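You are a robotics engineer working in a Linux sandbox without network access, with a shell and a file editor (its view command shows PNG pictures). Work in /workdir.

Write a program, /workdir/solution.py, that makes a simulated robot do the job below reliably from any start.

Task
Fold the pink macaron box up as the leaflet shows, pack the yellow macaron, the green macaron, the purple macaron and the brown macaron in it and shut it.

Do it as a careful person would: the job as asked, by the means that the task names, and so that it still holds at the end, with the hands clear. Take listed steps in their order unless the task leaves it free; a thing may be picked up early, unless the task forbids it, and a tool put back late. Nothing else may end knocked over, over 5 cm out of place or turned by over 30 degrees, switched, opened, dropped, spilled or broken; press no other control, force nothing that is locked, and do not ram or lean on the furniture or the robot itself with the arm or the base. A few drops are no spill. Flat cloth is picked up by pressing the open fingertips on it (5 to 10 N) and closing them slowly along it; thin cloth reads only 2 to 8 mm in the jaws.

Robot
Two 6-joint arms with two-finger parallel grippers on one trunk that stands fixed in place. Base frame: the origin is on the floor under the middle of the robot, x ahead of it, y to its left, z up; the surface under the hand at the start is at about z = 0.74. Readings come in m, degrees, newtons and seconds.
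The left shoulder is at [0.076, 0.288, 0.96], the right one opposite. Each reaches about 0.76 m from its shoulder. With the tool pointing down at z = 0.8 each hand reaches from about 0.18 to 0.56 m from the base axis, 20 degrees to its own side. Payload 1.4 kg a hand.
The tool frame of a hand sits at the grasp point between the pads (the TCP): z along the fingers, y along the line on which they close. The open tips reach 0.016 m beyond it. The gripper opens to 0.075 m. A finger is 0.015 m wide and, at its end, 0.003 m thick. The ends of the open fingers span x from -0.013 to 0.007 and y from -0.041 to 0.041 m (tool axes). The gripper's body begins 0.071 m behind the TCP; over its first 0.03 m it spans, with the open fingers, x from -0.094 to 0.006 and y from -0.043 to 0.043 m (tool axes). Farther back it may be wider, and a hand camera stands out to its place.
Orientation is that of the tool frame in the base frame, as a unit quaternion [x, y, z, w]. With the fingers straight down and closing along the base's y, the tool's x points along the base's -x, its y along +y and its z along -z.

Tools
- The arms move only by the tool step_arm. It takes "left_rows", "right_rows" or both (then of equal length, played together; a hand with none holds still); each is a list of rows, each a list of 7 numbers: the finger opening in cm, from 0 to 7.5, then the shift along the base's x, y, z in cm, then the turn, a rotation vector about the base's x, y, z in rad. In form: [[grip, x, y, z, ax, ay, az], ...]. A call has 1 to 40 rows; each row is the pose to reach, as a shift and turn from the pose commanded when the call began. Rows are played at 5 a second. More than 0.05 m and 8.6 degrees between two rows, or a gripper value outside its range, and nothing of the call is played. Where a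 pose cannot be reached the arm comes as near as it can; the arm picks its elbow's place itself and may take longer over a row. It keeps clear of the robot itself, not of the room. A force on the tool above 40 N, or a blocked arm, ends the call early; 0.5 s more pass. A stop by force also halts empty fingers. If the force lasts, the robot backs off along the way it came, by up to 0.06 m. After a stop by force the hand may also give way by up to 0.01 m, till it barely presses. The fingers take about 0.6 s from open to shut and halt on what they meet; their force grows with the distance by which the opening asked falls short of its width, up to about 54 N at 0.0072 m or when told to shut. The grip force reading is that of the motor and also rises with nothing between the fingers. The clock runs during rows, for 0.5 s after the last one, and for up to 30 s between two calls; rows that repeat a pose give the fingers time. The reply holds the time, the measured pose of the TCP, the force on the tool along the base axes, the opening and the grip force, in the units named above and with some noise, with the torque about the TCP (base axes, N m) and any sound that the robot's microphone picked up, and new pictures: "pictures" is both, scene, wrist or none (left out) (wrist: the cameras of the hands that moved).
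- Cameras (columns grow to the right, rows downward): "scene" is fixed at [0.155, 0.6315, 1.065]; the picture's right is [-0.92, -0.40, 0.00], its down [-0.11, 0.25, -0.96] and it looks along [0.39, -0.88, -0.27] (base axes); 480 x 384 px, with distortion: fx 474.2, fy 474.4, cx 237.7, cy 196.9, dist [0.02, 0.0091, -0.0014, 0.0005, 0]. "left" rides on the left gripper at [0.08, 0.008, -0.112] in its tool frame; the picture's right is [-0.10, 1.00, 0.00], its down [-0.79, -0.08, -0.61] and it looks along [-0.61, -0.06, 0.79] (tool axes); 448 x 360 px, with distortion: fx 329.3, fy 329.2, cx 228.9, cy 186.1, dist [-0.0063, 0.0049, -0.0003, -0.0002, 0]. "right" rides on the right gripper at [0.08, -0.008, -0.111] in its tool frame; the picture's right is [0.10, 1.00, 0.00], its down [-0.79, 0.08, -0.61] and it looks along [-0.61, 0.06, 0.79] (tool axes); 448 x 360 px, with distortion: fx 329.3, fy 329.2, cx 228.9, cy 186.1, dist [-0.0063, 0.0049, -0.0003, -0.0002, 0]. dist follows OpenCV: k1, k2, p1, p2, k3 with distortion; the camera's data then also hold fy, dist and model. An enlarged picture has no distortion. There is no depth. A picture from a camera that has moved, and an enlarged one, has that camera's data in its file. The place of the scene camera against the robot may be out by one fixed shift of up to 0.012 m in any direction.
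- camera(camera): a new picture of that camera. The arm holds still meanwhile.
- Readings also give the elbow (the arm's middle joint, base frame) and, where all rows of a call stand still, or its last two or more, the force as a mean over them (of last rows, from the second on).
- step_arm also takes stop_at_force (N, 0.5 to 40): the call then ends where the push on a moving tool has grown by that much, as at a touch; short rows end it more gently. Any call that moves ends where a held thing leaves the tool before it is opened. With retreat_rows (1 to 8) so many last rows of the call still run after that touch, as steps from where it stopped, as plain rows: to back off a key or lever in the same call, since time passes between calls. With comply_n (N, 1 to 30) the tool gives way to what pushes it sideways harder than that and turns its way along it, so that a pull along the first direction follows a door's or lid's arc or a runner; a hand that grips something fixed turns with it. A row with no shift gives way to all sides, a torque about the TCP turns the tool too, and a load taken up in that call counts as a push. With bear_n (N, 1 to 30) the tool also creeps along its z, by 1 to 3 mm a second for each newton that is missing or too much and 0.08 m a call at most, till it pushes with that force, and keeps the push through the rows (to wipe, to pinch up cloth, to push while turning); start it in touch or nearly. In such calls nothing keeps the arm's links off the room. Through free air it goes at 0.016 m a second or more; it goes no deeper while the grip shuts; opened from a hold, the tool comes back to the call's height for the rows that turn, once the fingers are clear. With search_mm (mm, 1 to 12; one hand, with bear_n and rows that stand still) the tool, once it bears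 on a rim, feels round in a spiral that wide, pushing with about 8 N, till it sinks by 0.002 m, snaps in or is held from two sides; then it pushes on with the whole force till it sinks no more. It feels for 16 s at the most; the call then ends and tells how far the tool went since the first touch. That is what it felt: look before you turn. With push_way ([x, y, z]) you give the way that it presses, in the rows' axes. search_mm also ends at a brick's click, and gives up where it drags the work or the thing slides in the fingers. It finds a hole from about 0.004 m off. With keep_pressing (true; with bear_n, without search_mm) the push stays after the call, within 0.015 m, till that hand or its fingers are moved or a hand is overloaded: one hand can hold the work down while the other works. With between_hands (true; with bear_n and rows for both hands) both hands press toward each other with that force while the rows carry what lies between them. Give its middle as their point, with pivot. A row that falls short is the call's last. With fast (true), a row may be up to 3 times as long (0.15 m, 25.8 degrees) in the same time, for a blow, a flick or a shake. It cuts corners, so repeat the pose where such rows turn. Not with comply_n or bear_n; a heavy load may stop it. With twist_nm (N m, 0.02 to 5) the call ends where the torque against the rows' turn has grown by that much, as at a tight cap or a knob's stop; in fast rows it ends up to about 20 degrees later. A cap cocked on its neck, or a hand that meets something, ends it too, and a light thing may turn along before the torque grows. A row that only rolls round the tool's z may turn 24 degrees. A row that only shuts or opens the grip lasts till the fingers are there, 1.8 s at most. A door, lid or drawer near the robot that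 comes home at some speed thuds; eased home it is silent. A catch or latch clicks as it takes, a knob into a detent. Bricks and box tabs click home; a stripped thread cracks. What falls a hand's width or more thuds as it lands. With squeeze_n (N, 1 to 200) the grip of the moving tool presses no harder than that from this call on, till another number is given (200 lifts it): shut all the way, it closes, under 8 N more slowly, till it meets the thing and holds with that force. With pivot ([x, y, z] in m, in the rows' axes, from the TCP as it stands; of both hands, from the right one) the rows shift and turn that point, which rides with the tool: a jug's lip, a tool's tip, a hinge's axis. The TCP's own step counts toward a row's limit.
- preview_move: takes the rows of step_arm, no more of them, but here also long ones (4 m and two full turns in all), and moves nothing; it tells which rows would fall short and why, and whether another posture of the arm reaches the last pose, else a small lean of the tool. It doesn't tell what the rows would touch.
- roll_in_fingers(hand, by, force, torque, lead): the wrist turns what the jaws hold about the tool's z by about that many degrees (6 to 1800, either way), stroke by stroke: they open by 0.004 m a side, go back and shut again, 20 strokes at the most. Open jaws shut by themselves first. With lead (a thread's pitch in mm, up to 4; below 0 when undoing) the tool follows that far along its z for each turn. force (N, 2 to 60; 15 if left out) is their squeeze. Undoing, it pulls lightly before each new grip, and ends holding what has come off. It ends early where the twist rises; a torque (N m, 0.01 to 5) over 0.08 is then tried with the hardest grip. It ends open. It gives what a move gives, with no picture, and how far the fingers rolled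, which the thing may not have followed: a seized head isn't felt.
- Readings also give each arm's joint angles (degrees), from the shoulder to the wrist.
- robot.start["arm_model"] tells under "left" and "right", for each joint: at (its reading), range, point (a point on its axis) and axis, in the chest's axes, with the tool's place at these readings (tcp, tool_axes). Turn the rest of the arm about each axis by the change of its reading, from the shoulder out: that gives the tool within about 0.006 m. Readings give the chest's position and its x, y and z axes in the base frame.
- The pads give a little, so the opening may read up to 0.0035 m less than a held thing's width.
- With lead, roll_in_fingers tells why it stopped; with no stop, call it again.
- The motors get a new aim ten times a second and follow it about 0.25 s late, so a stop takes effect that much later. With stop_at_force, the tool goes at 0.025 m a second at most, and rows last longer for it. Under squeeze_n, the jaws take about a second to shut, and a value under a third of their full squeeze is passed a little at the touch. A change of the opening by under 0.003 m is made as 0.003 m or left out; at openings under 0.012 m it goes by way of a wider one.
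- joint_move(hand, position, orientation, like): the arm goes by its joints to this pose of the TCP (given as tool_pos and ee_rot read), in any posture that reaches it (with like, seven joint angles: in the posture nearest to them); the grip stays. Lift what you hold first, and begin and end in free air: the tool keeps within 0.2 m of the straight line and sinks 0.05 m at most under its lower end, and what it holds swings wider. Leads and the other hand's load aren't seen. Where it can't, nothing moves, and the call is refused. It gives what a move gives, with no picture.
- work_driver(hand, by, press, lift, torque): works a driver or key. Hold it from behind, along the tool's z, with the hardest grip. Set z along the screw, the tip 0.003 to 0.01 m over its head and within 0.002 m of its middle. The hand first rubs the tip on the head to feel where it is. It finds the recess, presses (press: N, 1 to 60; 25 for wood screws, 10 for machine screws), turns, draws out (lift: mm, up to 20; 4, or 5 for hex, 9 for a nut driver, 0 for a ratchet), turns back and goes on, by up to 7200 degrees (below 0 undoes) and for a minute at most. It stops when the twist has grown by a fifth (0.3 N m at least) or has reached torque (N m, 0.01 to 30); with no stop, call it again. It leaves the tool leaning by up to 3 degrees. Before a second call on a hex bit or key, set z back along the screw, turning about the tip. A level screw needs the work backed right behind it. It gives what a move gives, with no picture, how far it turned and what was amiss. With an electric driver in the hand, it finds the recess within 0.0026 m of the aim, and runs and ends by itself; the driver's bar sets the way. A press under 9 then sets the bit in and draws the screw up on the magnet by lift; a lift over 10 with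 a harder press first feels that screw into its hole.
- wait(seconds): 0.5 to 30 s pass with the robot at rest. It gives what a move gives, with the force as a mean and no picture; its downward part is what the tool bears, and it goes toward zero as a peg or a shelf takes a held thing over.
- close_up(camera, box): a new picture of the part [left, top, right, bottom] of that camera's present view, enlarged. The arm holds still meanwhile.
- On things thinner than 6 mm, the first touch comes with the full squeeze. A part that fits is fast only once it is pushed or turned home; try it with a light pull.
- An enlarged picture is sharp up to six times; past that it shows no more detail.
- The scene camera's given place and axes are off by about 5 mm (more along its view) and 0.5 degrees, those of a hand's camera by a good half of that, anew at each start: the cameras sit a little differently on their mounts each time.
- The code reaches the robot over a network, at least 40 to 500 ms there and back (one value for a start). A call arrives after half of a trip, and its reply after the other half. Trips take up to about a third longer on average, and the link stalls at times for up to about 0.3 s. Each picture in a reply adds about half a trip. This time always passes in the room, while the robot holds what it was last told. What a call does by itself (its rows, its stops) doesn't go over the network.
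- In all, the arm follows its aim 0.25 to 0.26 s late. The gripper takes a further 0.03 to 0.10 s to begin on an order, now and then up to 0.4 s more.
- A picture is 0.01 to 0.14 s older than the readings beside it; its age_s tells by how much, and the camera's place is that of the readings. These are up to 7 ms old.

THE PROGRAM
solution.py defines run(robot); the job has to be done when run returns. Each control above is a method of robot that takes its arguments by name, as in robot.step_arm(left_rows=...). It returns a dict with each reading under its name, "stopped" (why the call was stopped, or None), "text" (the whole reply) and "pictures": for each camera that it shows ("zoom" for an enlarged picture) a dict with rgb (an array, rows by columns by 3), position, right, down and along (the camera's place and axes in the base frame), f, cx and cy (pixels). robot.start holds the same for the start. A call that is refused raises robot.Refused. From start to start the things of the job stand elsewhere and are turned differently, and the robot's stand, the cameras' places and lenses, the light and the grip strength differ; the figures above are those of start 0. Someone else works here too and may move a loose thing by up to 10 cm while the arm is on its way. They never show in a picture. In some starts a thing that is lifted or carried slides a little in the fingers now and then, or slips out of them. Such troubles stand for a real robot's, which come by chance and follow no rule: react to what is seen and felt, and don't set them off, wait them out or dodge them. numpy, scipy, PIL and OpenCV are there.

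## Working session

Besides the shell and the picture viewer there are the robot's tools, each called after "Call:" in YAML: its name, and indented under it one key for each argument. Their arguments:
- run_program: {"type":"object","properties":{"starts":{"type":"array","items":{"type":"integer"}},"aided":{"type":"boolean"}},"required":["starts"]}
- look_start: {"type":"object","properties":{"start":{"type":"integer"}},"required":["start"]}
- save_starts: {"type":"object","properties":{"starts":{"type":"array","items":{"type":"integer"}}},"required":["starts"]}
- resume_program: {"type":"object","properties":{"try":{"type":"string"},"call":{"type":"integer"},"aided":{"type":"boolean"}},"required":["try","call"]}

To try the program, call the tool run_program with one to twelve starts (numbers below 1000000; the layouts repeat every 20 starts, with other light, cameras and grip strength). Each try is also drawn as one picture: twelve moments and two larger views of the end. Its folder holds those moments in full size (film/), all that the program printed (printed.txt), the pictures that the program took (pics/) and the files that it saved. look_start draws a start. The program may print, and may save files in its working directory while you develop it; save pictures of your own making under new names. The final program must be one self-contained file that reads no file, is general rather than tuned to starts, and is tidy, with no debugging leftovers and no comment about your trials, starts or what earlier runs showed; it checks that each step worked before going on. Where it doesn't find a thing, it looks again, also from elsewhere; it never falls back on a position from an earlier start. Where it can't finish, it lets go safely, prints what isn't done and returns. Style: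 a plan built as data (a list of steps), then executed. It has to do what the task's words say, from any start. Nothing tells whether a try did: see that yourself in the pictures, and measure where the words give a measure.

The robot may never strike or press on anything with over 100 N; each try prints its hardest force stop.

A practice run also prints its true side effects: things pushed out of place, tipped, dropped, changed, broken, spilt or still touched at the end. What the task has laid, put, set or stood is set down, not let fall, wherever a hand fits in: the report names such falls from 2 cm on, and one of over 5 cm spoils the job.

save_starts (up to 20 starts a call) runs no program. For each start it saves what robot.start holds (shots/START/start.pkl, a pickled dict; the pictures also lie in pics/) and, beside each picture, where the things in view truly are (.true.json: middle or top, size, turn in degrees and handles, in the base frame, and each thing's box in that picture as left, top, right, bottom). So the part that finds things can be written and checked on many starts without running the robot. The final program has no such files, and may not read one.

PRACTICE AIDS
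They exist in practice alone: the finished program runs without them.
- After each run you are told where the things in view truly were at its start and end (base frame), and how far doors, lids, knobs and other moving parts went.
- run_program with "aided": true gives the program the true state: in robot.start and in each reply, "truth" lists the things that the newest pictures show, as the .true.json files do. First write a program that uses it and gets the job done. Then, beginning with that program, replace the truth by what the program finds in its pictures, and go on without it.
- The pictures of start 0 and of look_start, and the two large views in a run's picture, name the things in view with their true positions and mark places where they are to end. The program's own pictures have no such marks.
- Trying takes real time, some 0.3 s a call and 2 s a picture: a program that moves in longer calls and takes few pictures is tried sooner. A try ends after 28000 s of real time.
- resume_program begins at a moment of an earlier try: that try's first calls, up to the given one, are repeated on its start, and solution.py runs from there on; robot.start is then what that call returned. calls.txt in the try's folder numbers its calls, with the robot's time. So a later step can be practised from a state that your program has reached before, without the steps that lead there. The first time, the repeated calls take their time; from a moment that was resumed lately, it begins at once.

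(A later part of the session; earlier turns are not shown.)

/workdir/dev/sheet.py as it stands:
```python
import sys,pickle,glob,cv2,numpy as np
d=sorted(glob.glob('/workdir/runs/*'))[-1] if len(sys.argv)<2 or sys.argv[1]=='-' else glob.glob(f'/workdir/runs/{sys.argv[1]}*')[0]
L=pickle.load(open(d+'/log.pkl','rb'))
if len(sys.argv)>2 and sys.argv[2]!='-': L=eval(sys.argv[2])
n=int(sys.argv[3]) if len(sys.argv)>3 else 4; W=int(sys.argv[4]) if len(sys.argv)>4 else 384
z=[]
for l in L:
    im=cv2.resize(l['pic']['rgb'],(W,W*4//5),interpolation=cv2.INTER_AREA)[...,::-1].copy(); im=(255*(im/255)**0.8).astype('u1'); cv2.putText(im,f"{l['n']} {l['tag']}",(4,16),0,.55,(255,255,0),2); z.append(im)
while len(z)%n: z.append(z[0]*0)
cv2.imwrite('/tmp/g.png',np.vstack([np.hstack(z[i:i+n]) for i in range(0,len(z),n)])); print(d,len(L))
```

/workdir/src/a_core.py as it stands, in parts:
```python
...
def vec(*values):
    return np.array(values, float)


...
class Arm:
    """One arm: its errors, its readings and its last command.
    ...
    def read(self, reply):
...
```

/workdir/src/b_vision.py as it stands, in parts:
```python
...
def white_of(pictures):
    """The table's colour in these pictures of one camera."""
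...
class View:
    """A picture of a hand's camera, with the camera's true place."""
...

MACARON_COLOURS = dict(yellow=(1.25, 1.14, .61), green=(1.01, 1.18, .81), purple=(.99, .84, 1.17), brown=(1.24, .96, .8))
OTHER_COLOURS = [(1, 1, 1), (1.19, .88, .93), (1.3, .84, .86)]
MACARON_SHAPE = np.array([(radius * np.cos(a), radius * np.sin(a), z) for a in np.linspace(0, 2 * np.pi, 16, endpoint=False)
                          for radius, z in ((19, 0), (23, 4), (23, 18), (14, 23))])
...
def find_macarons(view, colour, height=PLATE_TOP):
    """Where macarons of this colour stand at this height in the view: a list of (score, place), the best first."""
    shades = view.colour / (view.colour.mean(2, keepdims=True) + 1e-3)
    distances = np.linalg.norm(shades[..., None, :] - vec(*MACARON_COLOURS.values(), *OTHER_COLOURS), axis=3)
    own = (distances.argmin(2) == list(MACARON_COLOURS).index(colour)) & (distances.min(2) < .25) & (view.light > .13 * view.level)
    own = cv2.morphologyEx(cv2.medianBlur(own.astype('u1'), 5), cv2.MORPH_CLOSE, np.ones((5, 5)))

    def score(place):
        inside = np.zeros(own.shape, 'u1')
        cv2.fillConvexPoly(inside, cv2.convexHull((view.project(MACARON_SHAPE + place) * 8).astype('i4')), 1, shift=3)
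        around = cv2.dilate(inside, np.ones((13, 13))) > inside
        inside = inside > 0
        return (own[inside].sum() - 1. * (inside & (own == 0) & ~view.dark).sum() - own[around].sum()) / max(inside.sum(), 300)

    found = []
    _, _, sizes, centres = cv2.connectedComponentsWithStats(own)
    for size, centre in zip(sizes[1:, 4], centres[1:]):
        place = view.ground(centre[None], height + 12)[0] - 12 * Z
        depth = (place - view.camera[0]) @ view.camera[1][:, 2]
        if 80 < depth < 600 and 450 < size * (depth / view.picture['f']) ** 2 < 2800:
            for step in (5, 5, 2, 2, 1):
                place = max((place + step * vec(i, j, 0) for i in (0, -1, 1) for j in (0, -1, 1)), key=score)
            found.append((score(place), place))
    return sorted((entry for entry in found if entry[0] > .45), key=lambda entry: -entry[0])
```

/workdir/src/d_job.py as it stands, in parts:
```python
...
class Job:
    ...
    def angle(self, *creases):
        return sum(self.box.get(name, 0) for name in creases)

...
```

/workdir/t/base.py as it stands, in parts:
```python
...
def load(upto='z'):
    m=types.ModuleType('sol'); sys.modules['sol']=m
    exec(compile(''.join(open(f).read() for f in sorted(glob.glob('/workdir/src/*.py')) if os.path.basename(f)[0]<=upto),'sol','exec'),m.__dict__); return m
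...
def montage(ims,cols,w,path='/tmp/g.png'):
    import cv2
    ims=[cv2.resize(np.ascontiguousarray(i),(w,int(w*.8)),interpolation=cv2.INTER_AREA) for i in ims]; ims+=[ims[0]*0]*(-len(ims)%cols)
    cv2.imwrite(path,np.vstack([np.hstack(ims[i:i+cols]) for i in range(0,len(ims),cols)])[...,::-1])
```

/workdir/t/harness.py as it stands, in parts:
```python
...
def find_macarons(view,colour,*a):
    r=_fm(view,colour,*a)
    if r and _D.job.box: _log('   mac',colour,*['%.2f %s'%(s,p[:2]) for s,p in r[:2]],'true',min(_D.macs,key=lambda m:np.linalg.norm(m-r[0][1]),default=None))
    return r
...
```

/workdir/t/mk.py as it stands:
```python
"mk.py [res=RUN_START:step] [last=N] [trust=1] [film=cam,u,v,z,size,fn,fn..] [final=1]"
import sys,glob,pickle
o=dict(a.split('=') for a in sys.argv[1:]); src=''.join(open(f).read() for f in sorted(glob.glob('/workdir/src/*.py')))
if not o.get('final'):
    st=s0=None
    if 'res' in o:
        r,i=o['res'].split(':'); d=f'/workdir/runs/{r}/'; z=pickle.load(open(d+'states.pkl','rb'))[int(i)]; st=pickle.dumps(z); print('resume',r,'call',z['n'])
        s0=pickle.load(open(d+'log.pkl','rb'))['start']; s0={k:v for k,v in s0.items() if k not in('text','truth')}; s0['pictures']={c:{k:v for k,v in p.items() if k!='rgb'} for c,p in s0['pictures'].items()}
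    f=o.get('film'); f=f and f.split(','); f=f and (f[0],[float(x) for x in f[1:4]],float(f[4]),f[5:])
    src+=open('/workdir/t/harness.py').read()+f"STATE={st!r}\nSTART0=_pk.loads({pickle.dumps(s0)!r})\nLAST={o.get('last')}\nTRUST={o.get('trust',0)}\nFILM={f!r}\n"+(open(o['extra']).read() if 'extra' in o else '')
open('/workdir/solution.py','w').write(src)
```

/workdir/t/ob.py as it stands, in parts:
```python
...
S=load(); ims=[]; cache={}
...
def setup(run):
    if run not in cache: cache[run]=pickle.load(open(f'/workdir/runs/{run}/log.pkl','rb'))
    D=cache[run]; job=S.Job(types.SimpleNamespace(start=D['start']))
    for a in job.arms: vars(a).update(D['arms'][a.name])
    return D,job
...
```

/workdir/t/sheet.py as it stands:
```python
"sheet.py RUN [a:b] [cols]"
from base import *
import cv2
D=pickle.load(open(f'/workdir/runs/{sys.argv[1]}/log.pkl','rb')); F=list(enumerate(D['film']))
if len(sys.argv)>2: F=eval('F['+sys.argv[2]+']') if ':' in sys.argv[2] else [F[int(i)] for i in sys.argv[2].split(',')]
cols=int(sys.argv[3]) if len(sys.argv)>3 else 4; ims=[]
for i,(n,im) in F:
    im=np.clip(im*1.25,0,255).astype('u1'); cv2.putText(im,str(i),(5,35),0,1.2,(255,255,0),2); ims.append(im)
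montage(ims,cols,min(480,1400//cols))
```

```bash
cd /workdir/t; ./lg 074 | tail -120
```

```text
450 == 21 pack the yellow macaron t=0
453 carry_box l aim [-0 74.1 23.2] off [-0 3.4 -0.3] felt [-4 3 4] w8.8 g37 T0.0
454 carry_box l aim [0 73 20] off [1 -0.4 0 ] felt [5 -4 -2] w8.8 g36 T-0.7
455 release_box l aim [0 73 20] off [0.8 0.2 -0 ] felt [1 -1 -2] w25.7 g0 T0.2
461 OBS 0 159 0.92 x=346(336) y=-58(-57) yaw=1(0) fro=87(89) 0s
461 mac brown 0.85 [541.5 -106.9] true [530 -108 17]
462 hover_over l aim [511.9 135.6 110 ] off [-0.5 1.9 -1.6] felt [-7 2 1] w71.6 g0 T0.5
463 hover_over l aim [521.1 135.6 75.4] off [-1.7 3.1 -2.2] felt [2 -1 -1] w71.6 g0 T0.4
464 mac yellow 0.92 [550.5 132.2] true [544 131 17]
465 hover_over l aim [534.7 132.2 44.8] off [-0.4 0.5 -0.8] felt [5 -2 -1] w71.6 g0 T-0.6
466 mac yellow 0.94 [551.2 132.9] true [544 131 17]
467 steer l aim [551.2 132.9 36 ] off [0.5 0.5 0.1] felt [7 -2 -2] w71.6 g0 T-0.8
468 steer l aim [551.2 132.9 12.5] off [-1.7 1 -0.8] felt [2 -0 -1] w71.6 g0 T0.4
469 steer l aim [552.4 132.1 13 ] off [-2.1 0.2 -0.3] felt [6 -2 -3] w71.6 g0 T-0.4
470 pack_macaron l aim [552.4 132.1 13 ] off [-1.9 0 -0.8] felt [-0 0 -3] w44.8 g7 T1.2
471 pack_macaron l aim [551.2 132.9 62 ] off [0.8 0.3 0 ] felt [-1 -1 2] w44.8 g7 T-1.2
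472 pack_macaron l aim [27 -30 62] off [-2.8 -0.1 -0.7] felt [2 -1 -1] w44.8 g8 T-0.1
473 steer l aim [27 -30 43] off [-2 1.1 -1.1] felt [2 -1 -0] w44.8 g8 T0.0
474 steer l aim [28.4 -30.8 43.7] off [-0.5 1.1 -0.6] felt [5 -6 -1] w44.8 g7 T-1.1
475 steer l aim [27 -30 11.5] off [-1.2 0.7 0.8] felt [0 1 -3] w44.8 g7 T1.7
476 pack_macaron l aim [27 -30 11.5] off [-1.1 0.9 -2.3] felt [-1 2 -0] w52.9 g0 T0.9
477 pack_macaron l aim [27 -30 60] off [1.4 0.1 0.4] felt [1 -2 0] w52.9 g0 T-0.9
478 pack_macaron l aim [27 -30 60] off [1.5 0.3 1.8] felt [1 -1 0] w74.9 g0 T-0.7
481 OBS 1 128 0.94 x=343(336) y=-60(-57) yaw=0(0) fro=86(89) bac=39 0s
481 mac yellow 0.89 [372 -87.3] true [363 -85 14]
481 mac brown 0.87 [541.5 -109.6] true [530 -108 17]
481 == 22 pack the green macaron t=903
486 OBS 2 161 0.95 x=344(336) y=-61(-57) yaw=0(0) fro=86(89) 0s
486 mac yellow 0.90 [372.4 -89.6] true [363 -85 14]
486 mac brown 0.87 [542.6 -111.2] true [530 -108 17]
487 hover_over l aim [507.3 54.1 110 ] off [-1.2 2 -0.6] felt [-3 1 2] w68.9 g0 T-0.2
488 hover_over l aim [512.9 54.1 73.5] off [-0.9 1.4 0.7] felt [-0 0 -1] w68.9 g0 T0.7
489 mac green 0.95 [547.3 54.1] true [539 52 17]
490 hover_over l aim [529.6 54.1 43.9] off [-0.4 1.8 0.8] felt [5 -3 -1] w68.9 g0 T-0.6
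491 mac green 0.94 [548.4 53.8] true [539 52 17]
492 steer l aim [548.4 53.8 36 ] off [0.4 0.8 1 ] felt [6 -4 -2] w68.9 g0 T-0.4
493 steer l aim [548.4 53.8 12.5] off [-0.7 1.1 -0.1] felt [0 0 -1] w68.9 g0 T1.1
494 pack_macaron l aim [548.4 53.8 12.5] off [-0.7 -0.1 -2.1] felt [3 -2 -0] w45.5 g3 T-0.2
495 pack_macaron l aim [548.4 53.8 62 ] off [1.2 0.2 -0.7] felt [1 -0 1] w45.5 g3 T-1.1
496 pack_macaron l aim [27 26 62] off [-0.4 2.1 -1.2] felt [-0 1 3] w45.5 g3 T-1.1
497 steer l aim [27 26 43] off [-0.2 1.2 -0.2] felt [0 0 -1] w45.5 g4 T0.7
498 steer l aim [27 26 11.5] off [-0.1 1.6 0.3] felt [1 1 -1] w45.5 g4 T0.8
499 pack_macaron l aim [27 26 11.5] off [0.2 0.6 -0.2] felt [4 -3 -0] w53.5 g0 T-0.4
500 pack_macaron l aim [27 26 60] off [-0.1 0.6 -0.6] felt [0 0 2] w53.5 g0 T-1.5
501 pack_macaron l aim [27 26 60] off [-0.5 0.3 0.8] felt [-2 3 1] w75.1 g0 T-0.3
504 OBS 3 152 0.94 x=344(336) y=-59(-57) yaw=0(0) fro=87(89) 0s
504 mac yellow 0.92 [371.8 -89.5] true [363 -89 14]
504 mac green 0.94 [370.3 -33.6] true [363 -33 14]
504 mac brown 0.86 [540.5 -108.2] true [530 -108 17]
504 == 23 pack the purple macaron t=941
509 OBS 4 152 0.88 x=345(336) y=-56(-57) yaw=-1(0) ffe=80 nfe=80 rid=94(91) fw=100(96) 0s
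509 mac yellow 0.88 [371.6 -89 ] true [363 -89 14]
509 mac green 0.89 [370.3 -32.8] true [363 -33 14]
509 mac purple 0.92 [545.3 -24 ] true [535 -28 17]
509 mac brown 0.82 [541.9 -106 ] true [530 -108 17]
510 hover_over r aim [504.2 -27 110 ] off [-1.8 3 -2.1] felt [6 4 -0] w68.8 g0 T-1.1
511 hover_over r aim [508.5 -27 72.7] off [-2.1 0.9 -2.2] felt [1 -0 -0] w68.8 g0 T0.6
512 mac purple 0.91 [544.1 -27.3] true [535 -28 17]
513 hover_over r aim [525.7 -27.3 43.5] off [-0.1 0.2 -0 ] felt [5 4 -1] w68.8 g0 T-0.9
514 mac purple 0.89 [545.6 -26.8] true [535 -28 17]
515 steer r aim [545.6 -26.8 36 ] off [0.6 0.3 0.4] felt [7 4 -2] w68.8 g0 T-0.9
516 steer r aim [545.6 -26.8 12.5] off [-0.3 0.2 0.3] felt [1 1 -1] w68.8 g0 T0.7
517 pack_macaron r aim [545.6 -26.8 12.5] off [-1.1 0.1 -1.4] felt [-0 -0 -0] w45.4 g2 T0.5
518 pack_macaron r aim [545.6 -26.8 62 ] off [0.8 1 -2 ] felt [0 0 2] w45.4 g3 T-1.5
519 pack_macaron r aim [-27 -30 62] off [-0.2 0.5 0.5] felt [-2 -3 2] w45.4 g2 T0.2
520 steer r aim [-27 -30 43] off [-0.9 -0.1 -0.1] felt [0 -1 -0] w45.4 g3 T0.6
521 steer r aim [-27 -30 11.5] off [-0.1 -0.3 0.4] felt [1 -1 -1] w45.2 g2 T0.5
522 pack_macaron r aim [-27 -30 11.5] off [-1.9 -1 -1.2] felt [-0 -1 1] w53.3 g0 T0.4
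523 pack_macaron r aim [-27 -30 60] off [1 -0.2 0.4] felt [0 -0 1] w53.3 g0 T-0.7
524 pack_macaron r aim [-27 -30 60] off [1.1 -0.3 1.3] felt [-1 -0 0] w75.1 g0 T-0.5
527 OBS 5 96 0.72 x=345(336) y=-56(-57) yaw=-0(0) ffe=77 nfe=76 0s
527 mac yellow 0.91 [371.8 -88.6] true [363 -89 14]
527 mac green 0.89 [370.6 -32.4] true [363 -33 14]
527 mac purple 0.97 [318 -83.3] true [310 -83 14]
527 mac brown 0.84 [541.7 -105.8] true [530 -108 17]
527 == 24 pack the brown macaron t=984
532 OBS 6 105 0.76 x=345(336) y=-57(-57) yaw=-0(0) 0s
532 mac yellow 0.91 [372.1 -89 ] true [363 -89 14]
532 mac green 0.89 [370.9 -32.7] true [363 -33 14]
532 mac purple 0.96 [318.3 -83.7] true [310 -83 14]
532 mac brown 0.81 [542.2 -105.8] true [530 -108 17]
533 hover_over r aim [499.5 -108.7 110 ] off [-0.7 -0.3 -1.6] felt [1 0 1] w68.9 g0 T-0.0
534 hover_over r aim [509 -108.7 75.5] off [-0.4 -0.5 0.3] felt [-1 -0 -0] w68.9 g0 T0.7
535 mac brown 0.90 [539.8 -107.8] true [530 -108 17]
536 hover_over r aim [524.1 -107.8 44.9] off [0 -0.1 0.6] felt [5 2 -1] w68.9 g0 T-0.8
537 mac brown 0.92 [540.8 -107.3] true [530 -108 17]
538 steer r aim [540.8 -107.3 36 ] off [0.2 -0.3 0.5] felt [7 3 -2] w68.9 g0 T-0.7
539 steer r aim [540.8 -107.3 12.5] off [-0.2 -0.4 0.5] felt [-0 -0 -1] w68.9 g0 T0.9
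540 pack_macaron r aim [540.8 -107.3 12.5] off [-1.4 -1.2 -1.7] felt [3 1 0] w44.8 g6 T-0.2
541 pack_macaron r aim [540.8 -107.3 62 ] off [1.6 -0.7 -0.3] felt [-1 -0 2] w44.8 g6 T-0.9
542 pack_macaron r aim [-27 26 62] off [-0.8 0.1 -0.6] felt [-2 -3 2] w44.8 g5 T0.1
543 steer r aim [-27 26 43] off [-1.4 0.7 -0.3] felt [1 -0 -1] w44.8 g5 T0.5
544 steer r aim [-27 26 11.5] off [-3 -0.4 0.6] felt [1 -1 -2] w44.8 g5 T1.2
545 steer r aim [-24.9 26.3 11.1] off [-3.9 -1.3 0.5] felt [4 3 -6] w44.8 g6 T0.4
546 steer r aim [-23.6 27 11 ] off [-2.7 -0.4 0.4] felt [4 3 -3] w44.8 g5 T-0.5
547 pack_macaron r aim [-23.6 27 11 ] off [-2.2 -0.4 0.3] felt [4 3 -4] w52.9 g0 T-0.2
548 pack_macaron r aim [-27 26 60] off [0.2 0.4 -0.5] felt [1 -0 1] w52.9 g0 T-0.8
549 pack_macaron r aim [-27 26 60] off [-0.4 1.3 0.9] felt [-1 -1 1] w74.9 g0 T-0.4
552 OBS 7 97 0.72 x=345(337) y=-56(-56) yaw=-0(-1) 0s
552 mac yellow 0.90 [371.8 -88.6] true [364 -88 14]
552 mac green 0.91 [370.9 -32.3] true [363 -32 14]
552 mac purple 0.97 [319 -82.7] true [310 -83 14]
552 -- try 2
568 mac yellow 0.84 [372.1 -89.4] true [364 -88 14]
568 mac yellow 0.95 [369.2 -89.9] true [364 -88 14]
568 mac yellow 0.95 [369.1 -89.8] true [364 -88 14]
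568 mac green 0.62 [370.7 -36.6] true [363 -32 14]
568 mac green 0.93 [368.3 -35.7] true [363 -32 14]
568 mac purple 0.93 [317.3 -83.3] true [310 -83 14]
568 END x=337 y=-56 yaw=-1 bac=35 nbe=91 rid=91 inn=88 fbe=88 fro=89 nw=97 nea=91 nfe=90 fla=67 ffe~90 fw=96 far=90
```

View /workdir/runs/074_start25/film.png

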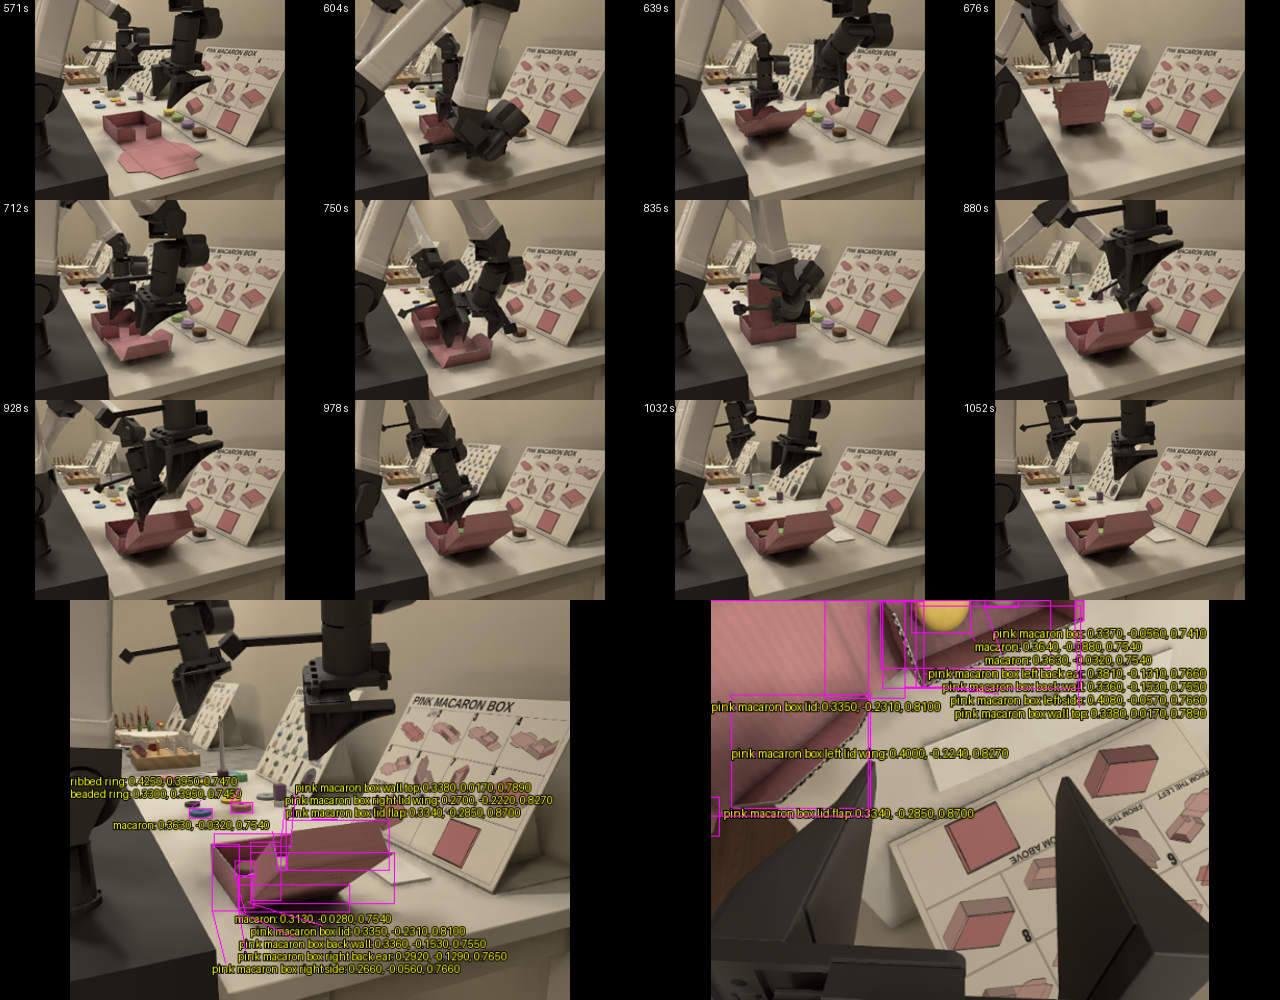

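```bash
cd /workdir/t; cat base.py; cat ob.py; cat > /tmp/a.py <<'E'
import sys; sys.path.insert(0,'/workdir/t')
from base import *
D=pickle.load(open('/workdir/runs/074_start25/log.pkl','rb'))
ims=[D['pics'][D['obs'][i]['pics'][0]]['rgb'] for i in (3,7)]
montage(ims,2,640)
p=ims[1]
E
python3 /tmp/a.py
```

```text
import sys,os,glob,pickle,json,types
os.environ['OMP_NUM_THREADS']='1'
import numpy as np
np.set_printoptions(precision=1,suppress=True,linewidth=170)
def load(upto='z'):
    m=types.ModuleType('sol'); sys.modules['sol']=m
    exec(compile(''.join(open(f).read() for f in sorted(glob.glob('/workdir/src/*.py')) if os.path.basename(f)[0]<=upto),'sol','exec'),m.__dict__); return m
LAY=[(342,-54,18,544,-150),(269,-62,-10,444,-213),(332,-8,7,538,-139),(322,75,-23,538,-71),(355,13,-18,545,11),(318,9,6,537,0),(337,-35,-18,545,0),(323,26,2,484,-198),(381,69,-34,595,-120),(317,-60,-1,495,0),(357,-44,-13,542,0),(261,-13,7,491,0),(391,2,-17,589,0),(274,37,-21,491,0),(384,32,18,595,-170),(303,136,5,481,0),(229,154,5,436,-62),(297,52,-10,485,0),(273,40,2,487,0),(273,46,-23,495,0)]
def start(n): return pickle.load(open(f'/workdir/shots/{n}/start.pkl','rb'))
def things(n): return {t['name']:t for f in sorted(glob.glob(f'/workdir/shots/{n}/pics/*.true.json')) for t in json.load(open(f))['things']}
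def boxpts(lo,hi,st=8):
    g=np.stack(np.meshgrid(*[np.linspace(a,b,max(2,int((b-a)/st)+1)) for a,b in zip(lo,hi)],indexing='ij'),-1).reshape(-1,3)
    return g[((g==lo)|(g==hi)).any(1)]
_H={}
def hand(g,side=1):
    g=round(g)
    if (g,side) in _H: return _H[g,side]
    f=[]
    for z in np.linspace(16,-71,14):
        th=3+(min(16-z,70))/70*19; x0=max(-94,-11-(16-z)*1.2)
        for x in np.linspace(x0,7,max(2,int((7-x0)/8))):
            for s in(1,-1): f+=[[x,s*(g/2+th),z],[x,s*g/2,z]]
    rest=[boxpts([-94,-43,-101],[6,43,-71]),[[-42.5+30*np.cos(t),30*np.sin(t),z] for t in np.arange(0,6.28,.4) for z in np.arange(-105,-200,-10)],boxpts([-14,-14,-14],[14,14,14],7)+[80,8*side,-112],[[x,0,-125] for x in range(-10,70,8)]]
    _H[g,side]=np.vstack([f]+rest),len(f); return _H[g,side]
LIM=np.array([[-148,173],[-88,118],[2,175],[-88,88],[2,178],[-118,118]])
def montage(ims,cols,w,path='/tmp/g.png'):
    import cv2
    ims=[cv2.resize(np.ascontiguousarray(i),(w,int(w*.8)),interpolation=cv2.INTER_AREA) for i in ims]; ims+=[ims[0]*0]*(-len(ims)%cols)
    cv2.imwrite(path,np.vstack([np.hstack(ims[i:i+cols]) for i in range(0,len(ims),cols)])[...,::-1])
"ob.py RUN:idx[:scan expr] .. : redo observations offline, draw to /tmp/g.png"
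from base import *
import cv2,time
S=load(); ims=[]; cache={}
fi=S.Fit.__init__; last=[None]
def f(self,*a,**k): fi(self,*a,**k); last[0]=self
S.Fit.__init__=f
def draw(v,state):
    im=v.picture['rgb'].copy(); names,local,px,nm=v.outline(S.panel_frames(state,S.box_frame(state))); ed,found,hid=v.edges(px,nm,3)
    im=cv2.resize(im,None,fx=2,fy=2)
    for p,f,h in zip(px,found,hid): cv2.circle(im,tuple(np.round(p*2+.5).astype(int).tolist()),1,(0,255,0) if f else (0,0,255) if h else (255,0,0),-1)
    return im
def setup(run):
    if run not in cache: cache[run]=pickle.load(open(f'/workdir/runs/{run}/log.pkl','rb'))
    D=cache[run]; job=S.Job(types.SimpleNamespace(start=D['start']))
    for a in job.arms: vars(a).update(D['arms'][a.name])
    return D,job
if __name__=='__main__':
  for arg in sys.argv[1:]:
    run,i,*ex=arg.split(':',2); D,job=setup(run); o=D['obs'][int(i)]; job.box=dict(o['before'])
    P={D['pics'][k]['arm']:D['pics'][k] for k in o['pics']}; arms=[a for a in job.arms if a.name in P]; job.hands.look=lambda a:S.View(a,P[a.name]); t=time.time()
    try: job.observe(arms,*(eval(ex[0],vars(S)) if ex else o['args']))
    except S.Trouble as e: print(e)
    F=last[0]; print(arg[:20],F.count,'%.2f'%F.share,' '.join('%s=%.0f(%.0f)'%(k,v,o['truth'].get(k,0)) for k,v in F.state.items()),'%.1fs'%(time.time()-t))
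    ims+=[draw(job.hands.look(a),F.state) for a in arms]
  montage(ims,min(len(ims),3),560 if len(ims)>2 else 760)
```

View /tmp/g.png

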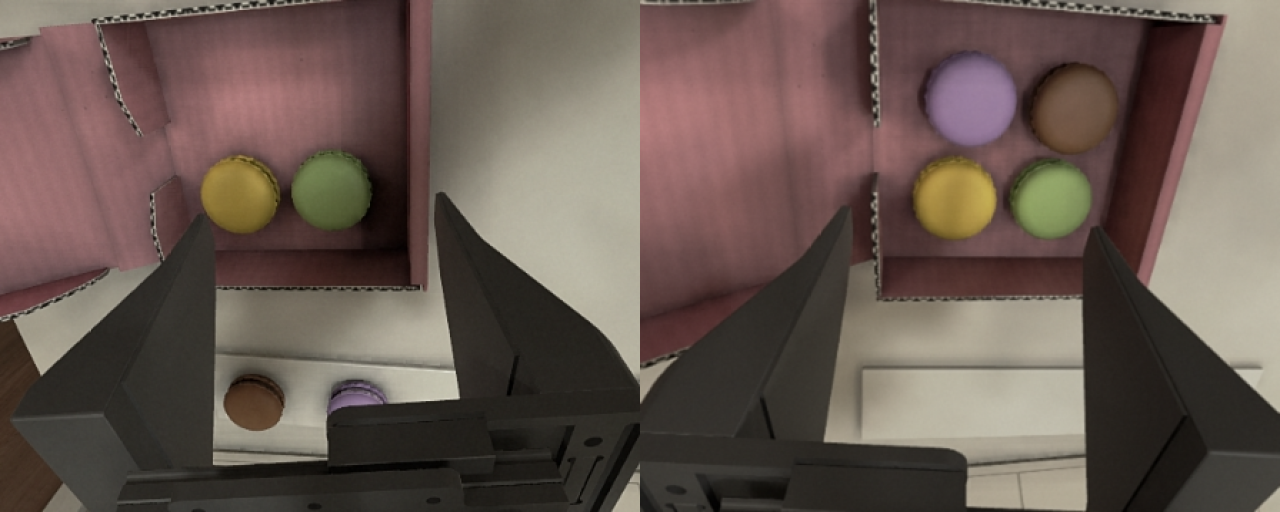

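```bash
cd /workdir/t; cat > /tmp/a.py <<'E'
import sys; sys.path.insert(0,'/workdir/t')
from ob import *
np.set_printoptions(precision=2)
D,job=setup('074_start25')
p=D['pics'][D['obs'][7]['pics'][0]]; v=S.View(job.right,p)
sh=v.colour/(v.colour.mean(2,keepdims=True)+1e-3)
for n,(x,y) in dict(brown=(305,72),b2=(320,85),b3=(290,60),floor=(190,100),floor2=(340,30),wall=(375,70),wall2=(250,195),lid=(60,80),floor3=(270,20),floor4=(330,115)).items(): print(n,sh[y-3:y+4,x-3:x+4].mean((0,1)),v.light[y,x]/v.level)
d=np.linalg.norm(sh[...,None,:]-S.vec(*S.MACARON_COLOURS.values(),*S.OTHER_COLOURS),axis=3)
pal=np.array([[255,255,0],[0,255,0],[160,0,255],[120,60,0],[255,255,255],[255,150,150],[200,50,50]],'u1')
montage([pal[d.argmin(2)],p['rgb']],2,600)
print(S.find_macarons(v,'brown',3))
E
python3 /tmp/a.py
```

```text
brown [1.16 0.95 0.89] 0.5450451
b2 [1.18 0.96 0.86] 0.48706418
b3 [1.25 0.95 0.79] 0.3699884
floor [1.16 0.87 0.97] 0.6218969
floor2 [1.12 0.88 1.  ] 0.41291684
wall [1.44 0.75 0.8 ] 0.249652
wall2 [1.32 0.83 0.86] 0.31558132
lid [1.18 0.86 0.96] 0.7542494
floor3 [1.12 0.88 0.99] 0.47265357
floor4 [1.19 0.86 0.95] 0.3373103
[]
```

View /tmp/g.png

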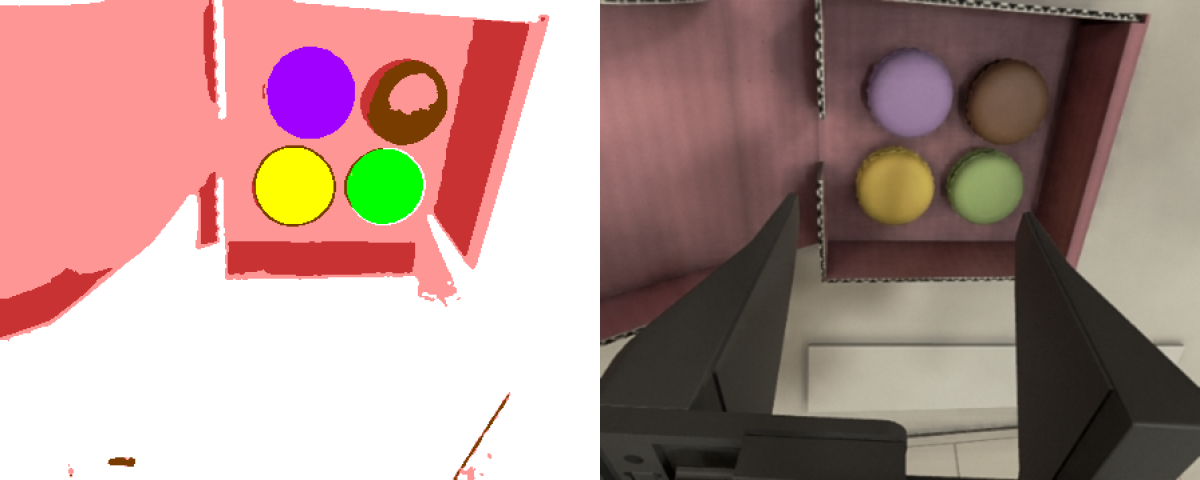

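```bash
cd /workdir/t; ls; ls ../shots | tr '\n' ' '; ls ../runs | tail -12 | tr '\n' ' '; grep -l find_macarons *.py
```

```text
base.py
cal.py
col.py
collect.py
design.py
dry.py
dry_extra.py
harness.py
hold.py
hold2.py
ld2.py
lg
lookdesign.py
mk.py
ob.py
sheet.py
xlim.py
0 1 10 11 12 13 14 15 16 17 18 19 2 3 4 5 6 7 8 9 065_start34 065_start36 066_start25 066_start28 067_start25 068_start25 069_start25 070_start25 071_start25 072_start25 073_start25 074_start25 cal.py
dry_extra.py
harness.py
```

```bash
cd /workdir/t; cat cal.py | head -40; ls ../runs/*/log.pkl | head -40 | tr '\n' ' '; ls ../runs/065* ; cat collect.py
```

```text
from base import *
import time,cv2
S=load('c'); globals().update({k:v for k,v in vars(S).items() if not k.startswith('__')})
n=int(sys.argv[1]); D=pickle.load(open(glob.glob(f'../runs/*_start{n}/log.pkl')[0],'rb'))
arms={h:Arm(h,D['start']) for h in('left','right')}; views=[]
for h,a in arms.items(): a.white=white_of([e['pic'] for e in D['log'] if e['arm']==h][:2])
for e in D['log']:
    if e['tag']=='home': continue
    a=arms[e['arm']]; a.q=e['q']; views.append(View(a,e['pic']))
def draw(v,state):
    im=v.picture['rgb'].copy(); names,local,px,nm=v.outline(panel_frames(state,box_frame(state))); ed,found,hid=v.edges(px,nm,3)
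    for p,f,h in zip(px,found,hid): cv2.circle(im,tuple(np.round(p).astype(int).tolist()),1,(0,255,0) if f else (0,0,255) if h else (255,0,0),-1)
    return im
t=time.time(); allS=[]
for a in arms.values(): ss,state=calibrate([v for v in views if v.arm is a]); allS+=ss
state,m=adjust(allS,state); print([round(float(v),1) for v in state.values()],m,'%.0fs'%(time.time()-t))
for a in arms.values(): print(a.errors.round(1).tolist())
for v in views: v.renew()
for c in MACARON_COLOURS: print(c,*['%d:%.2f(%.0f %.0f)'%(i,s,*p[:2]) for i,v in enumerate(views) for s,p in find_macarons(v,c)])
../runs/003_start2/log.pkl ../runs/004_start2/log.pkl ../runs/005_start2/log.pkl ../runs/006_start2/log.pkl ../runs/007_start2/log.pkl ../runs/008_start2/log.pkl ../runs/009_start2/log.pkl ../runs/010_start2/log.pkl ../runs/011_start2/log.pkl ../runs/012_start2/log.pkl ../runs/013_start2/log.pkl ../runs/014_start2/log.pkl ../runs/015_start2/log.pkl ../runs/016_start2/log.pkl ../runs/017_start2/log.pkl ../runs/018_start2/log.pkl ../runs/019_start2/log.pkl ../runs/020_start2/log.pkl ../runs/021_start2/log.pkl ../runs/022_start2/log.pkl ../runs/023_start2/log.pkl ../runs/024_start2/log.pkl ../runs/025_start2/log.pkl ../runs/026_start2/log.pkl ../runs/027_start2/log.pkl ../runs/028_start2/log.pkl ../runs/029_start2/log.pkl ../runs/030_start2/log.pkl ../runs/031_start2/log.pkl ../runs/032_start2/log.pkl ../runs/033_start2/log.pkl ../runs/034_start2/log.pkl ../runs/035_start2/log.pkl ../runs/036_start2/log.pkl ../runs/037_start2/log.pkl ../runs/038_start2/log.pkl ../runs/039_start2/log.pkl ../runs/040_start2/log.pkl ../runs/041_start2/log.pkl ../runs/042_start2/log.pkl ../runs/065_start21:
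calls.txt
film
film.png
log.pkl
pics
printed.txt
solution.py

../runs/065_start28:
calls.txt
film
film.png
log.pkl
pics
printed.txt
solution.py

../runs/065_start34:
calls.txt
film
film.png
log.pkl
pics
printed.txt
solution.py

../runs/065_start36:
calls.txt
film
film.png
log.pkl
pics
printed.txt
solution.py

import pickle
CALIBRATION_POSES = [
    (280, 160, 160, 0, 0, 30), (290, 180, 100, 0, 10, 50), (300, 40, 140, 30, 20, 55), (265, 140, 90, -30, 0, 10),
    (310, 100, 90, -60, 20, 10), (330, 120, 70, -60, 0, 50), (275, 100, 70, -90, 10, 50), (340, 170, 140, -90, 20, 30),
    (380, 180, 80, -120, -20, 20), (340, 170, 150, -120, 0, -20)]
def run(robot):
    h=Hands(robot); log=[]
    def pose(a,p): return vec(p[0],a.side*p[1],p[2]),lean(a.side*p[3],p[4],a.side*p[5])
    def snap(a,tag):
        r=h.call('camera',camera=a.name); log.append(dict(tag=tag,arm=a.name,q=a.q,pic=r['pictures'][a.name],truth=r.get('truth')))
    try:
        for a in h.arms: h.swing(a,*pose(a,(300,240,180,0,0,0)))
        for a in h.arms: snap(a,'home')
        for a in h.arms:
            for i,p in enumerate(CALIBRATION_POSES):
                h.move(a,pose(a,p),step=45,angle=8,hold=2); snap(a,i)
            h.move(a,pose(a,(300,240,180,0,0,0)),step=45,angle=8)
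    finally:
        pickle.dump(dict(log=log,start=robot.start),open('log.pkl','wb'))
```

```bash
cd /workdir/t; cat > /tmp/mt.py <<'E'
import sys; sys.path.insert(0,'/workdir/t')
from base import *
S=load('c')
tot={}
for run in ['065_start21','065_start28','065_start34','065_start36','066_start25','066_start28','074_start25']:
    D=pickle.load(open(f'/workdir/runs/{run}/log.pkl','rb'))
    arms={h:S.Arm(h,D['start']) for h in('left','right')}
    if 'log' in D:
        P=[dict(e['pic'],q=e['q'],arm=e['arm']) for e in D['log'] if e['tag']!='home']
        for h,a in arms.items(): a.white=S.white_of([p for p in P if p['arm']==h][:5])
    else:
        P=D['pics']
        for h,a in arms.items(): vars(a).update(D['arms'][h])
    V=[S.View(arms[p['arm']],p) for p in P]
    print(run,end=' ')
    for c in ('yellow','green','purple','brown'):
        r=[s for v in V for s,p in S.find_macarons(v,c)]; print(c[0],len(r),'%.2f'%np.mean(r or [0]),end=' | ')
    print()
E
python3 /tmp/mt.py; cd /workdir; python3 - <<'E'
s=open('src/b_vision.py').read()
a=s.index("MACARON_COLOURS = dict("); b=s.index("MACARON_SHAPE =")
s=s[:a]+"MACARON_HUES = dict(yellow=(37, 68), green=(68, 140), purple=(-140, -55), brown=(3, 37))\n"+s[b:]
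a=s.index("    shades = view.colour /"); b=s.index("    own = cv2.morphologyEx")
s=s[:a]+"""    red, green, blue = (view.colour / (view.colour.mean(2, keepdims=True) + 1e-3)).transpose(2, 0, 1)
    tint = 2 * red - green - blue + 3 ** .5 * 1j * (green - blue)
    hue, (low, high) = np.angle(tint, True), MACARON_HUES[colour]
    own = (low < hue) & (hue < high) & (abs(tint) > .3) & (view.light > .13 * view.level)
"""+s[b:]
open('src/b_vision.py','w').write(s)
s=open('src/d_job.py').read().replace('MACARON_COLOURS','MACARON_HUES'); open('src/d_job.py','w').write(s)
E
python3 /tmp/mt.py
```

```text
065_start21 y 11 0.73 | g 15 0.78 | p 7 0.77 | b 4 0.71 | 
065_start28 y 1 0.88 | g 5 0.65 | p 6 0.74 | b 3 0.71 | 
065_start34 y 3 0.62 | g 6 0.75 | p 3 0.74 | b 2 0.69 | 
065_start36 y 4 0.74 | g 12 0.81 | p 13 0.78 | b 14 0.66 | 
066_start25 y 15 0.74 | g 22 0.89 | p 16 0.89 | b 9 0.72 | 
066_start28 y 4 0.70 | g 19 0.92 | p 14 0.92 | b 4 0.65 | 
074_start25 y 12 0.89 | g 11 0.88 | p 9 0.93 | b 11 0.83 | 
065_start21 y 17 0.77 | g 15 0.79 | p 7 0.77 | b 6 0.70 | 
065_start28 y 5 0.65 | g 4 0.71 | p 6 0.74 | b 4 0.75 | 
065_start34 y 7 0.69 | g 6 0.76 | p 4 0.71 | b 6 0.74 | 
065_start36 y 8 0.68 | g 11 0.85 | p 13 0.78 | b 15 0.72 | 
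066_start25 y 16 0.85 | g 22 0.90 | p 16 0.88 | b 15 0.69 | 
066_start28 y 9 0.72 | g 19 0.93 | p 14 0.91 | b 18 0.58 | 
074_start25 y 12 0.90 | g 11 0.86 | p 9 0.92 | b 13 0.85 | 
```

```bash
cd /workdir/t; python3 mk.py trust=1 res=074_start25:24 film=scene,0,-40,60,420,shut_lid
```

```text
resume 074_start25 call 527
```

Call:
resume_program:
  try: "074_start25"
  call: 527
  aided: true

```text
start 25: the program ran to its end; ended at 1099 s after 69 calls; force stops 0; side effects: none; picture: runs/075_start25/film.png
truly, at the start (base frame, m): pink macaron box middle [0.318, 0.009, 0.741], turned -174.0 degrees; macaron middle [0.544, 0.131, 0.757], turned 87.0 degrees; pink macaron box inside top [0.318, 0.007, 0.743], turned -174.0 degrees; macaron middle [0.539, 0.052, 0.757], turned 127.0 degrees; macaron middle [0.535, -0.028, 0.757], turned 167.0 degrees; macaron middle [0.53, -0.108, 0.757], turned -153.0 degrees; pink macaron box back wall middle [0.327, -0.092, 0.741], turned to -0.0 degrees (shut 90.0, open 0.0); pink macaron box right back ear middle [0.232, -0.1, 0.741], turned to 0.0 degrees (shut 90.0, open 0.0); pink macaron box lid middle [0.336, -0.187, 0.741], turned to 0.0 degrees (shut 90.0, open 0.0); pink macaron box wall top middle [0.305, 0.136, 0.741], turned to -0.0 degrees (shut 90.0, open 0.0); pink macaron box inner wall middle [0.303, 0.163, 0.741], turned to 0.0 degrees (shut 90.0, open 0.0); pink macaron box left back ear middle [0.422, -0.082, 0.741], turned to 0.0 degrees (shut 90.0, open 0.0); pink macaron box front wall middle [0.308, 0.109, 0.741], turned to -0.0 degrees (shut 90.0, open 0.0); pink macaron box right lid wing middle [0.252, -0.198, 0.741], turned to 0.0 degrees (shut 90.0, open 0.0); pink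 macaron box right side middle [0.222, -0.001, 0.741], turned to -0.0 degrees (shut 90.0, open 0.0); pink macaron box right front ear middle [0.213, 0.101, 0.741], turned to -0.0 degrees (shut 90.0, open 0.0)
truly, at the end (base frame, m): pink macaron box middle [0.337, 0.076, 0.741], turned 179.0 degrees; pink macaron box wall top middle [0.338, 0.149, 0.79], turned to 89.6 degrees (shut 90.0, open 0.0); pink macaron box front wall middle [0.338, 0.153, 0.766], turned to 89.4 degrees (shut 90.0, open 0.0); pink macaron box inner wall middle [0.338, 0.146, 0.766], turned to 89.6 degrees (shut 90.0, open 0.0); pink macaron box lid flap middle [0.338, 0.141, 0.766], turned to 85.4 degrees (shut 90.0, open 0.0); pink macaron box lid middle [0.337, 0.069, 0.787], turned to 94.3 degrees (shut 90.0, open 0.0); pink macaron box right lid wing middle [0.272, 0.072, 0.769], turned to 96.3 degrees (shut 90.0, open 0.0); pink macaron box right side middle [0.266, 0.077, 0.766], turned to 90.7 degrees (shut 90.0, open 0.0); pink macaron box left lid wing middle [0.402, 0.071, 0.769], turned to 95.5 degrees (shut 90.0, open 0.0); pink macaron box left side middle [0.409, 0.075, 0.766], turned to 89.7 degrees (shut 90.0, open 0.0); pink macaron box back wall middle [0.336, -0.002, 0.766], turned to 87.5 degrees (shut 90.0, open 0.0); pink macaron box right back ear middle [0.292, 0.003, 0.765], turned to 89.5 degrees (shut 90.0, open 0.0); beaded ring middle [0.33, 0.395, 0.745], turned -90.0 degrees; ribbed ring middle [0.425, 0.395, 0.747], turned -90.0 degrees; long plate middle [0.537, 0.012, 0.743], turned -93.0 degrees; roller handle middle [0.52, 0.395, 0.767], turned -90.0 degrees
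truly, parts that move: pink macaron box back wall turns from 90 (shut) to 0 (open) degrees: -0 at the start, -0 to 90.5 on the way, 87.5 at the end; pink macaron box right back ear turns from 90 (shut) to 0 (open) degrees: 0 at the start, 0 to 90.7 on the way, 89.5 at the end; pink macaron box lid turns from 90 (shut) to 0 (open) degrees: 0 at the start, -0.1 to 94.3 on the way, 94.3 at the end; pink macaron box wall top turns from 90 (shut) to 0 (open) degrees: -0 at the start, -0 to 92.2 on the way, 89.6 at the end; pink macaron box inner wall turns from 90 (shut) to 0 (open) degrees: 0 at the start, 0 to 89.7 on the way, 89.6 at the end; pink macaron box left back ear turns from 90 (shut) to 0 (open) degrees: 0 at the start, 0 to 90.1 on the way, 89.4 at the end; pink macaron box front wall turns from 90 (shut) to 0 (open) degrees: -0 at the start, -0 to 90.5 on the way, 89.4 at the end; pink macaron box right lid wing turns from 90 (shut) to 0 (open) degrees: 0 at the start, 0 to 96.7 on the way, 96.3 at the end
 | x=337 y=76 yaw=-1 bac=88 nbe=90 lid=94 rid=90 inn=90 fbe~89 fro=89 nw=96 nea=91 nfe=90 fla=85 ffe~90 fw=96 far=90
```

```bash
cd /workdir/t; ./lg 075 | sed -n '/== 25/,$p'; python3 sheet.py 075_start25 0:16 4
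```

```text
551 == 25 shut the lid t=1027
556 OBS 2 175 0.79 x=345(337) y=-57(-56) yaw=1(-1) fbe=92 nfe=84(90) nbe=94 bac=38 0s
557 take_box l aim [-0 73 85] off [-0.2 0.1 -0.7] felt [5 -4 -2] w36.2 g0 T-0.4
558 take_box l aim [0 73 30] off [-1.3 1.8 -2.9] felt [-1 1 2] w9.0 g36 T0.2
559 carry_box l aim [-0 74.6 33.2] off [-0.6 5 -2 ] felt [-5 2 4] w9.0 g36 T-0.2
560 carry_box l aim [0 73 30] off [-0.2 2.1 -0.4] felt [3 -2 -1] w9.0 g36 T-0.6
563 shut_lid r aim [-0 -234.6 53.8] off [-2.7 1.1 -1.6] felt [-1 -1 -3] w0.0 g44 T0.9
564 film 0 x=338 y=76 til~1 bac~35 nbe~91 rid=91 inn=90 fbe~88 fro=90 nw=97 nea=91 nfe=90 fla=67 ffe~90 fw=96 far=90
565 shut_lid r aim [-0 -160.3 53.2] off [-1 -1.3 -1 ] felt [-1 -3 -3] w0.0 g44 T0.8
566 film 1 bac=37
567 shut_lid r aim [-0 -68 96.7] off [0.4 0.6 1.2] felt [0 -0 4] ff [0 2.9 -0.9] w0.0 g44 T-0.9
568 film 2 x=337 y=78 bac=90 lid=10 fbe=90
569 shut_lid r aim [-0 -59.1 94.6] off [-2.6 1.7 1.6] felt [4 3 -1] ff [0 4 -2] w0.0 g44 T-0.0
570 film 3 y=79 lid=19 fro=90
571 shut_lid l aim [0 70 39.6] off [-3.3 4.6 -2.9] felt [3 -3 -2] ff [0 -2 0] w24.7 g0 T-0.4
572 film 4 y=78 yaw=-1 lid=19 rid=90 fro=89
573 shut_lid r aim [-0 -33.5 71.4] off [-0.5 3.3 1 ] felt [3 2 -3] ff [0 1.9 -4.6] w0.0 g44 T1.0
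574 film 5 x=338 y=75 lid=64
575 shut_lid l aim [-0 68.9 37.6] off [-0.4 4.3 -1.7] felt [-1 -1 4] w24.1 g0 T-1.0
575 shut_lid r aim [0 -33.5 71.4] off [-0.9 1.8 1.8] felt [3 4 -6] ff [0 2.2 -5.6] w0.0 g44 T2.0
576 film 6 x=337 y=74 lid=64 fla=79
577 shut_lid l aim [-0 68.7 35.4] off [-0.8 3.8 -2.6] felt [-0 -2 4] w20.9 g0 T-1.1
577 shut_lid r aim [0 -33.5 71.4] off [0.7 3.2 2.5] felt [0 2 -7] ff [0 3.6 -6.5] w0.0 g45 T2.6
578 film 7 fla=92
579 shut_lid l aim [-0 69.1 33.2] off [0.1 4 -0.8] felt [-0 -2 4] w17.6 g0 T-1.3
579 shut_lid r aim [-0 -32.8 69.9] off [-0.3 3.6 -0.2] felt [2 3 -6] ff [0 3.7 -7.5] w0.0 g44 T2.0
580 film 8 lid=68 fla=101
581 shut_lid l aim [0 69.5 32.4] off [-0.5 5 -0.9] felt [2 -3 -3] w17.6 g0 T0.1
581 shut_lid r aim [-0 -30.9 65.2] off [1.8 4.1 4.5] felt [-1 4 -13] ff [0 3.4 -9.7] w0.0 g45 T5.5
582 film 9 lid=72 fla=103
583 shut_lid l aim [-0 69.1 33.2] off [0.2 5 -1.8] felt [-3 0 3] w17.6 g0 T-0.5
583 shut_lid r aim [-0 -29.9 62 ] off [0.2 4.2 3.2] felt [1 4 -13] ff [0 2.9 -10.8] w0.0 g44 T5.0
584 film 10 y=75 lid=76 fla=106
585 shut_lid l aim [0 96.9 87.9] off [0.2 1.6 -0.7] felt [-1 -1 1] w20.7 g0 T-0.7
585 shut_lid r aim [0 -29.5 60.3] off [-0.9 1.2 -4.5] felt [3 3 -3] ff [0 3.1 -7.9] w0.0 g44 T0.8
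586 film 11 y=76 bac=87 nbe=89 lid=88 fla=90
587 shut_lid r aim [-0 -28.5 53.7] off [2.8 4.2 -1.8] felt [-1 0 -9] ff [0 2 -12] w0.0 g45 T4.6
588 film 12 bac=88 lid=94 fla=86
589 shut_lid r aim [0 -28.5 113.7] off [1.5 -0.6 -0.1] felt [-0 1 1] w0.0 g45 T-1.1
590 film 13 bac=88
596 OBS 3 358 0.77 x=342(337) y=74(76) yaw=0(-1) fbe=83 nbe=94(90) bac=86(88) 1s
596 END x=337 y=76 yaw=-1 bac=88 nbe=90 lid=94 rid=90 inn=90 fbe~89 fro=89 nw=96 nea=91 nfe=90 fla=85 ffe~90 fw=96 far=90
```

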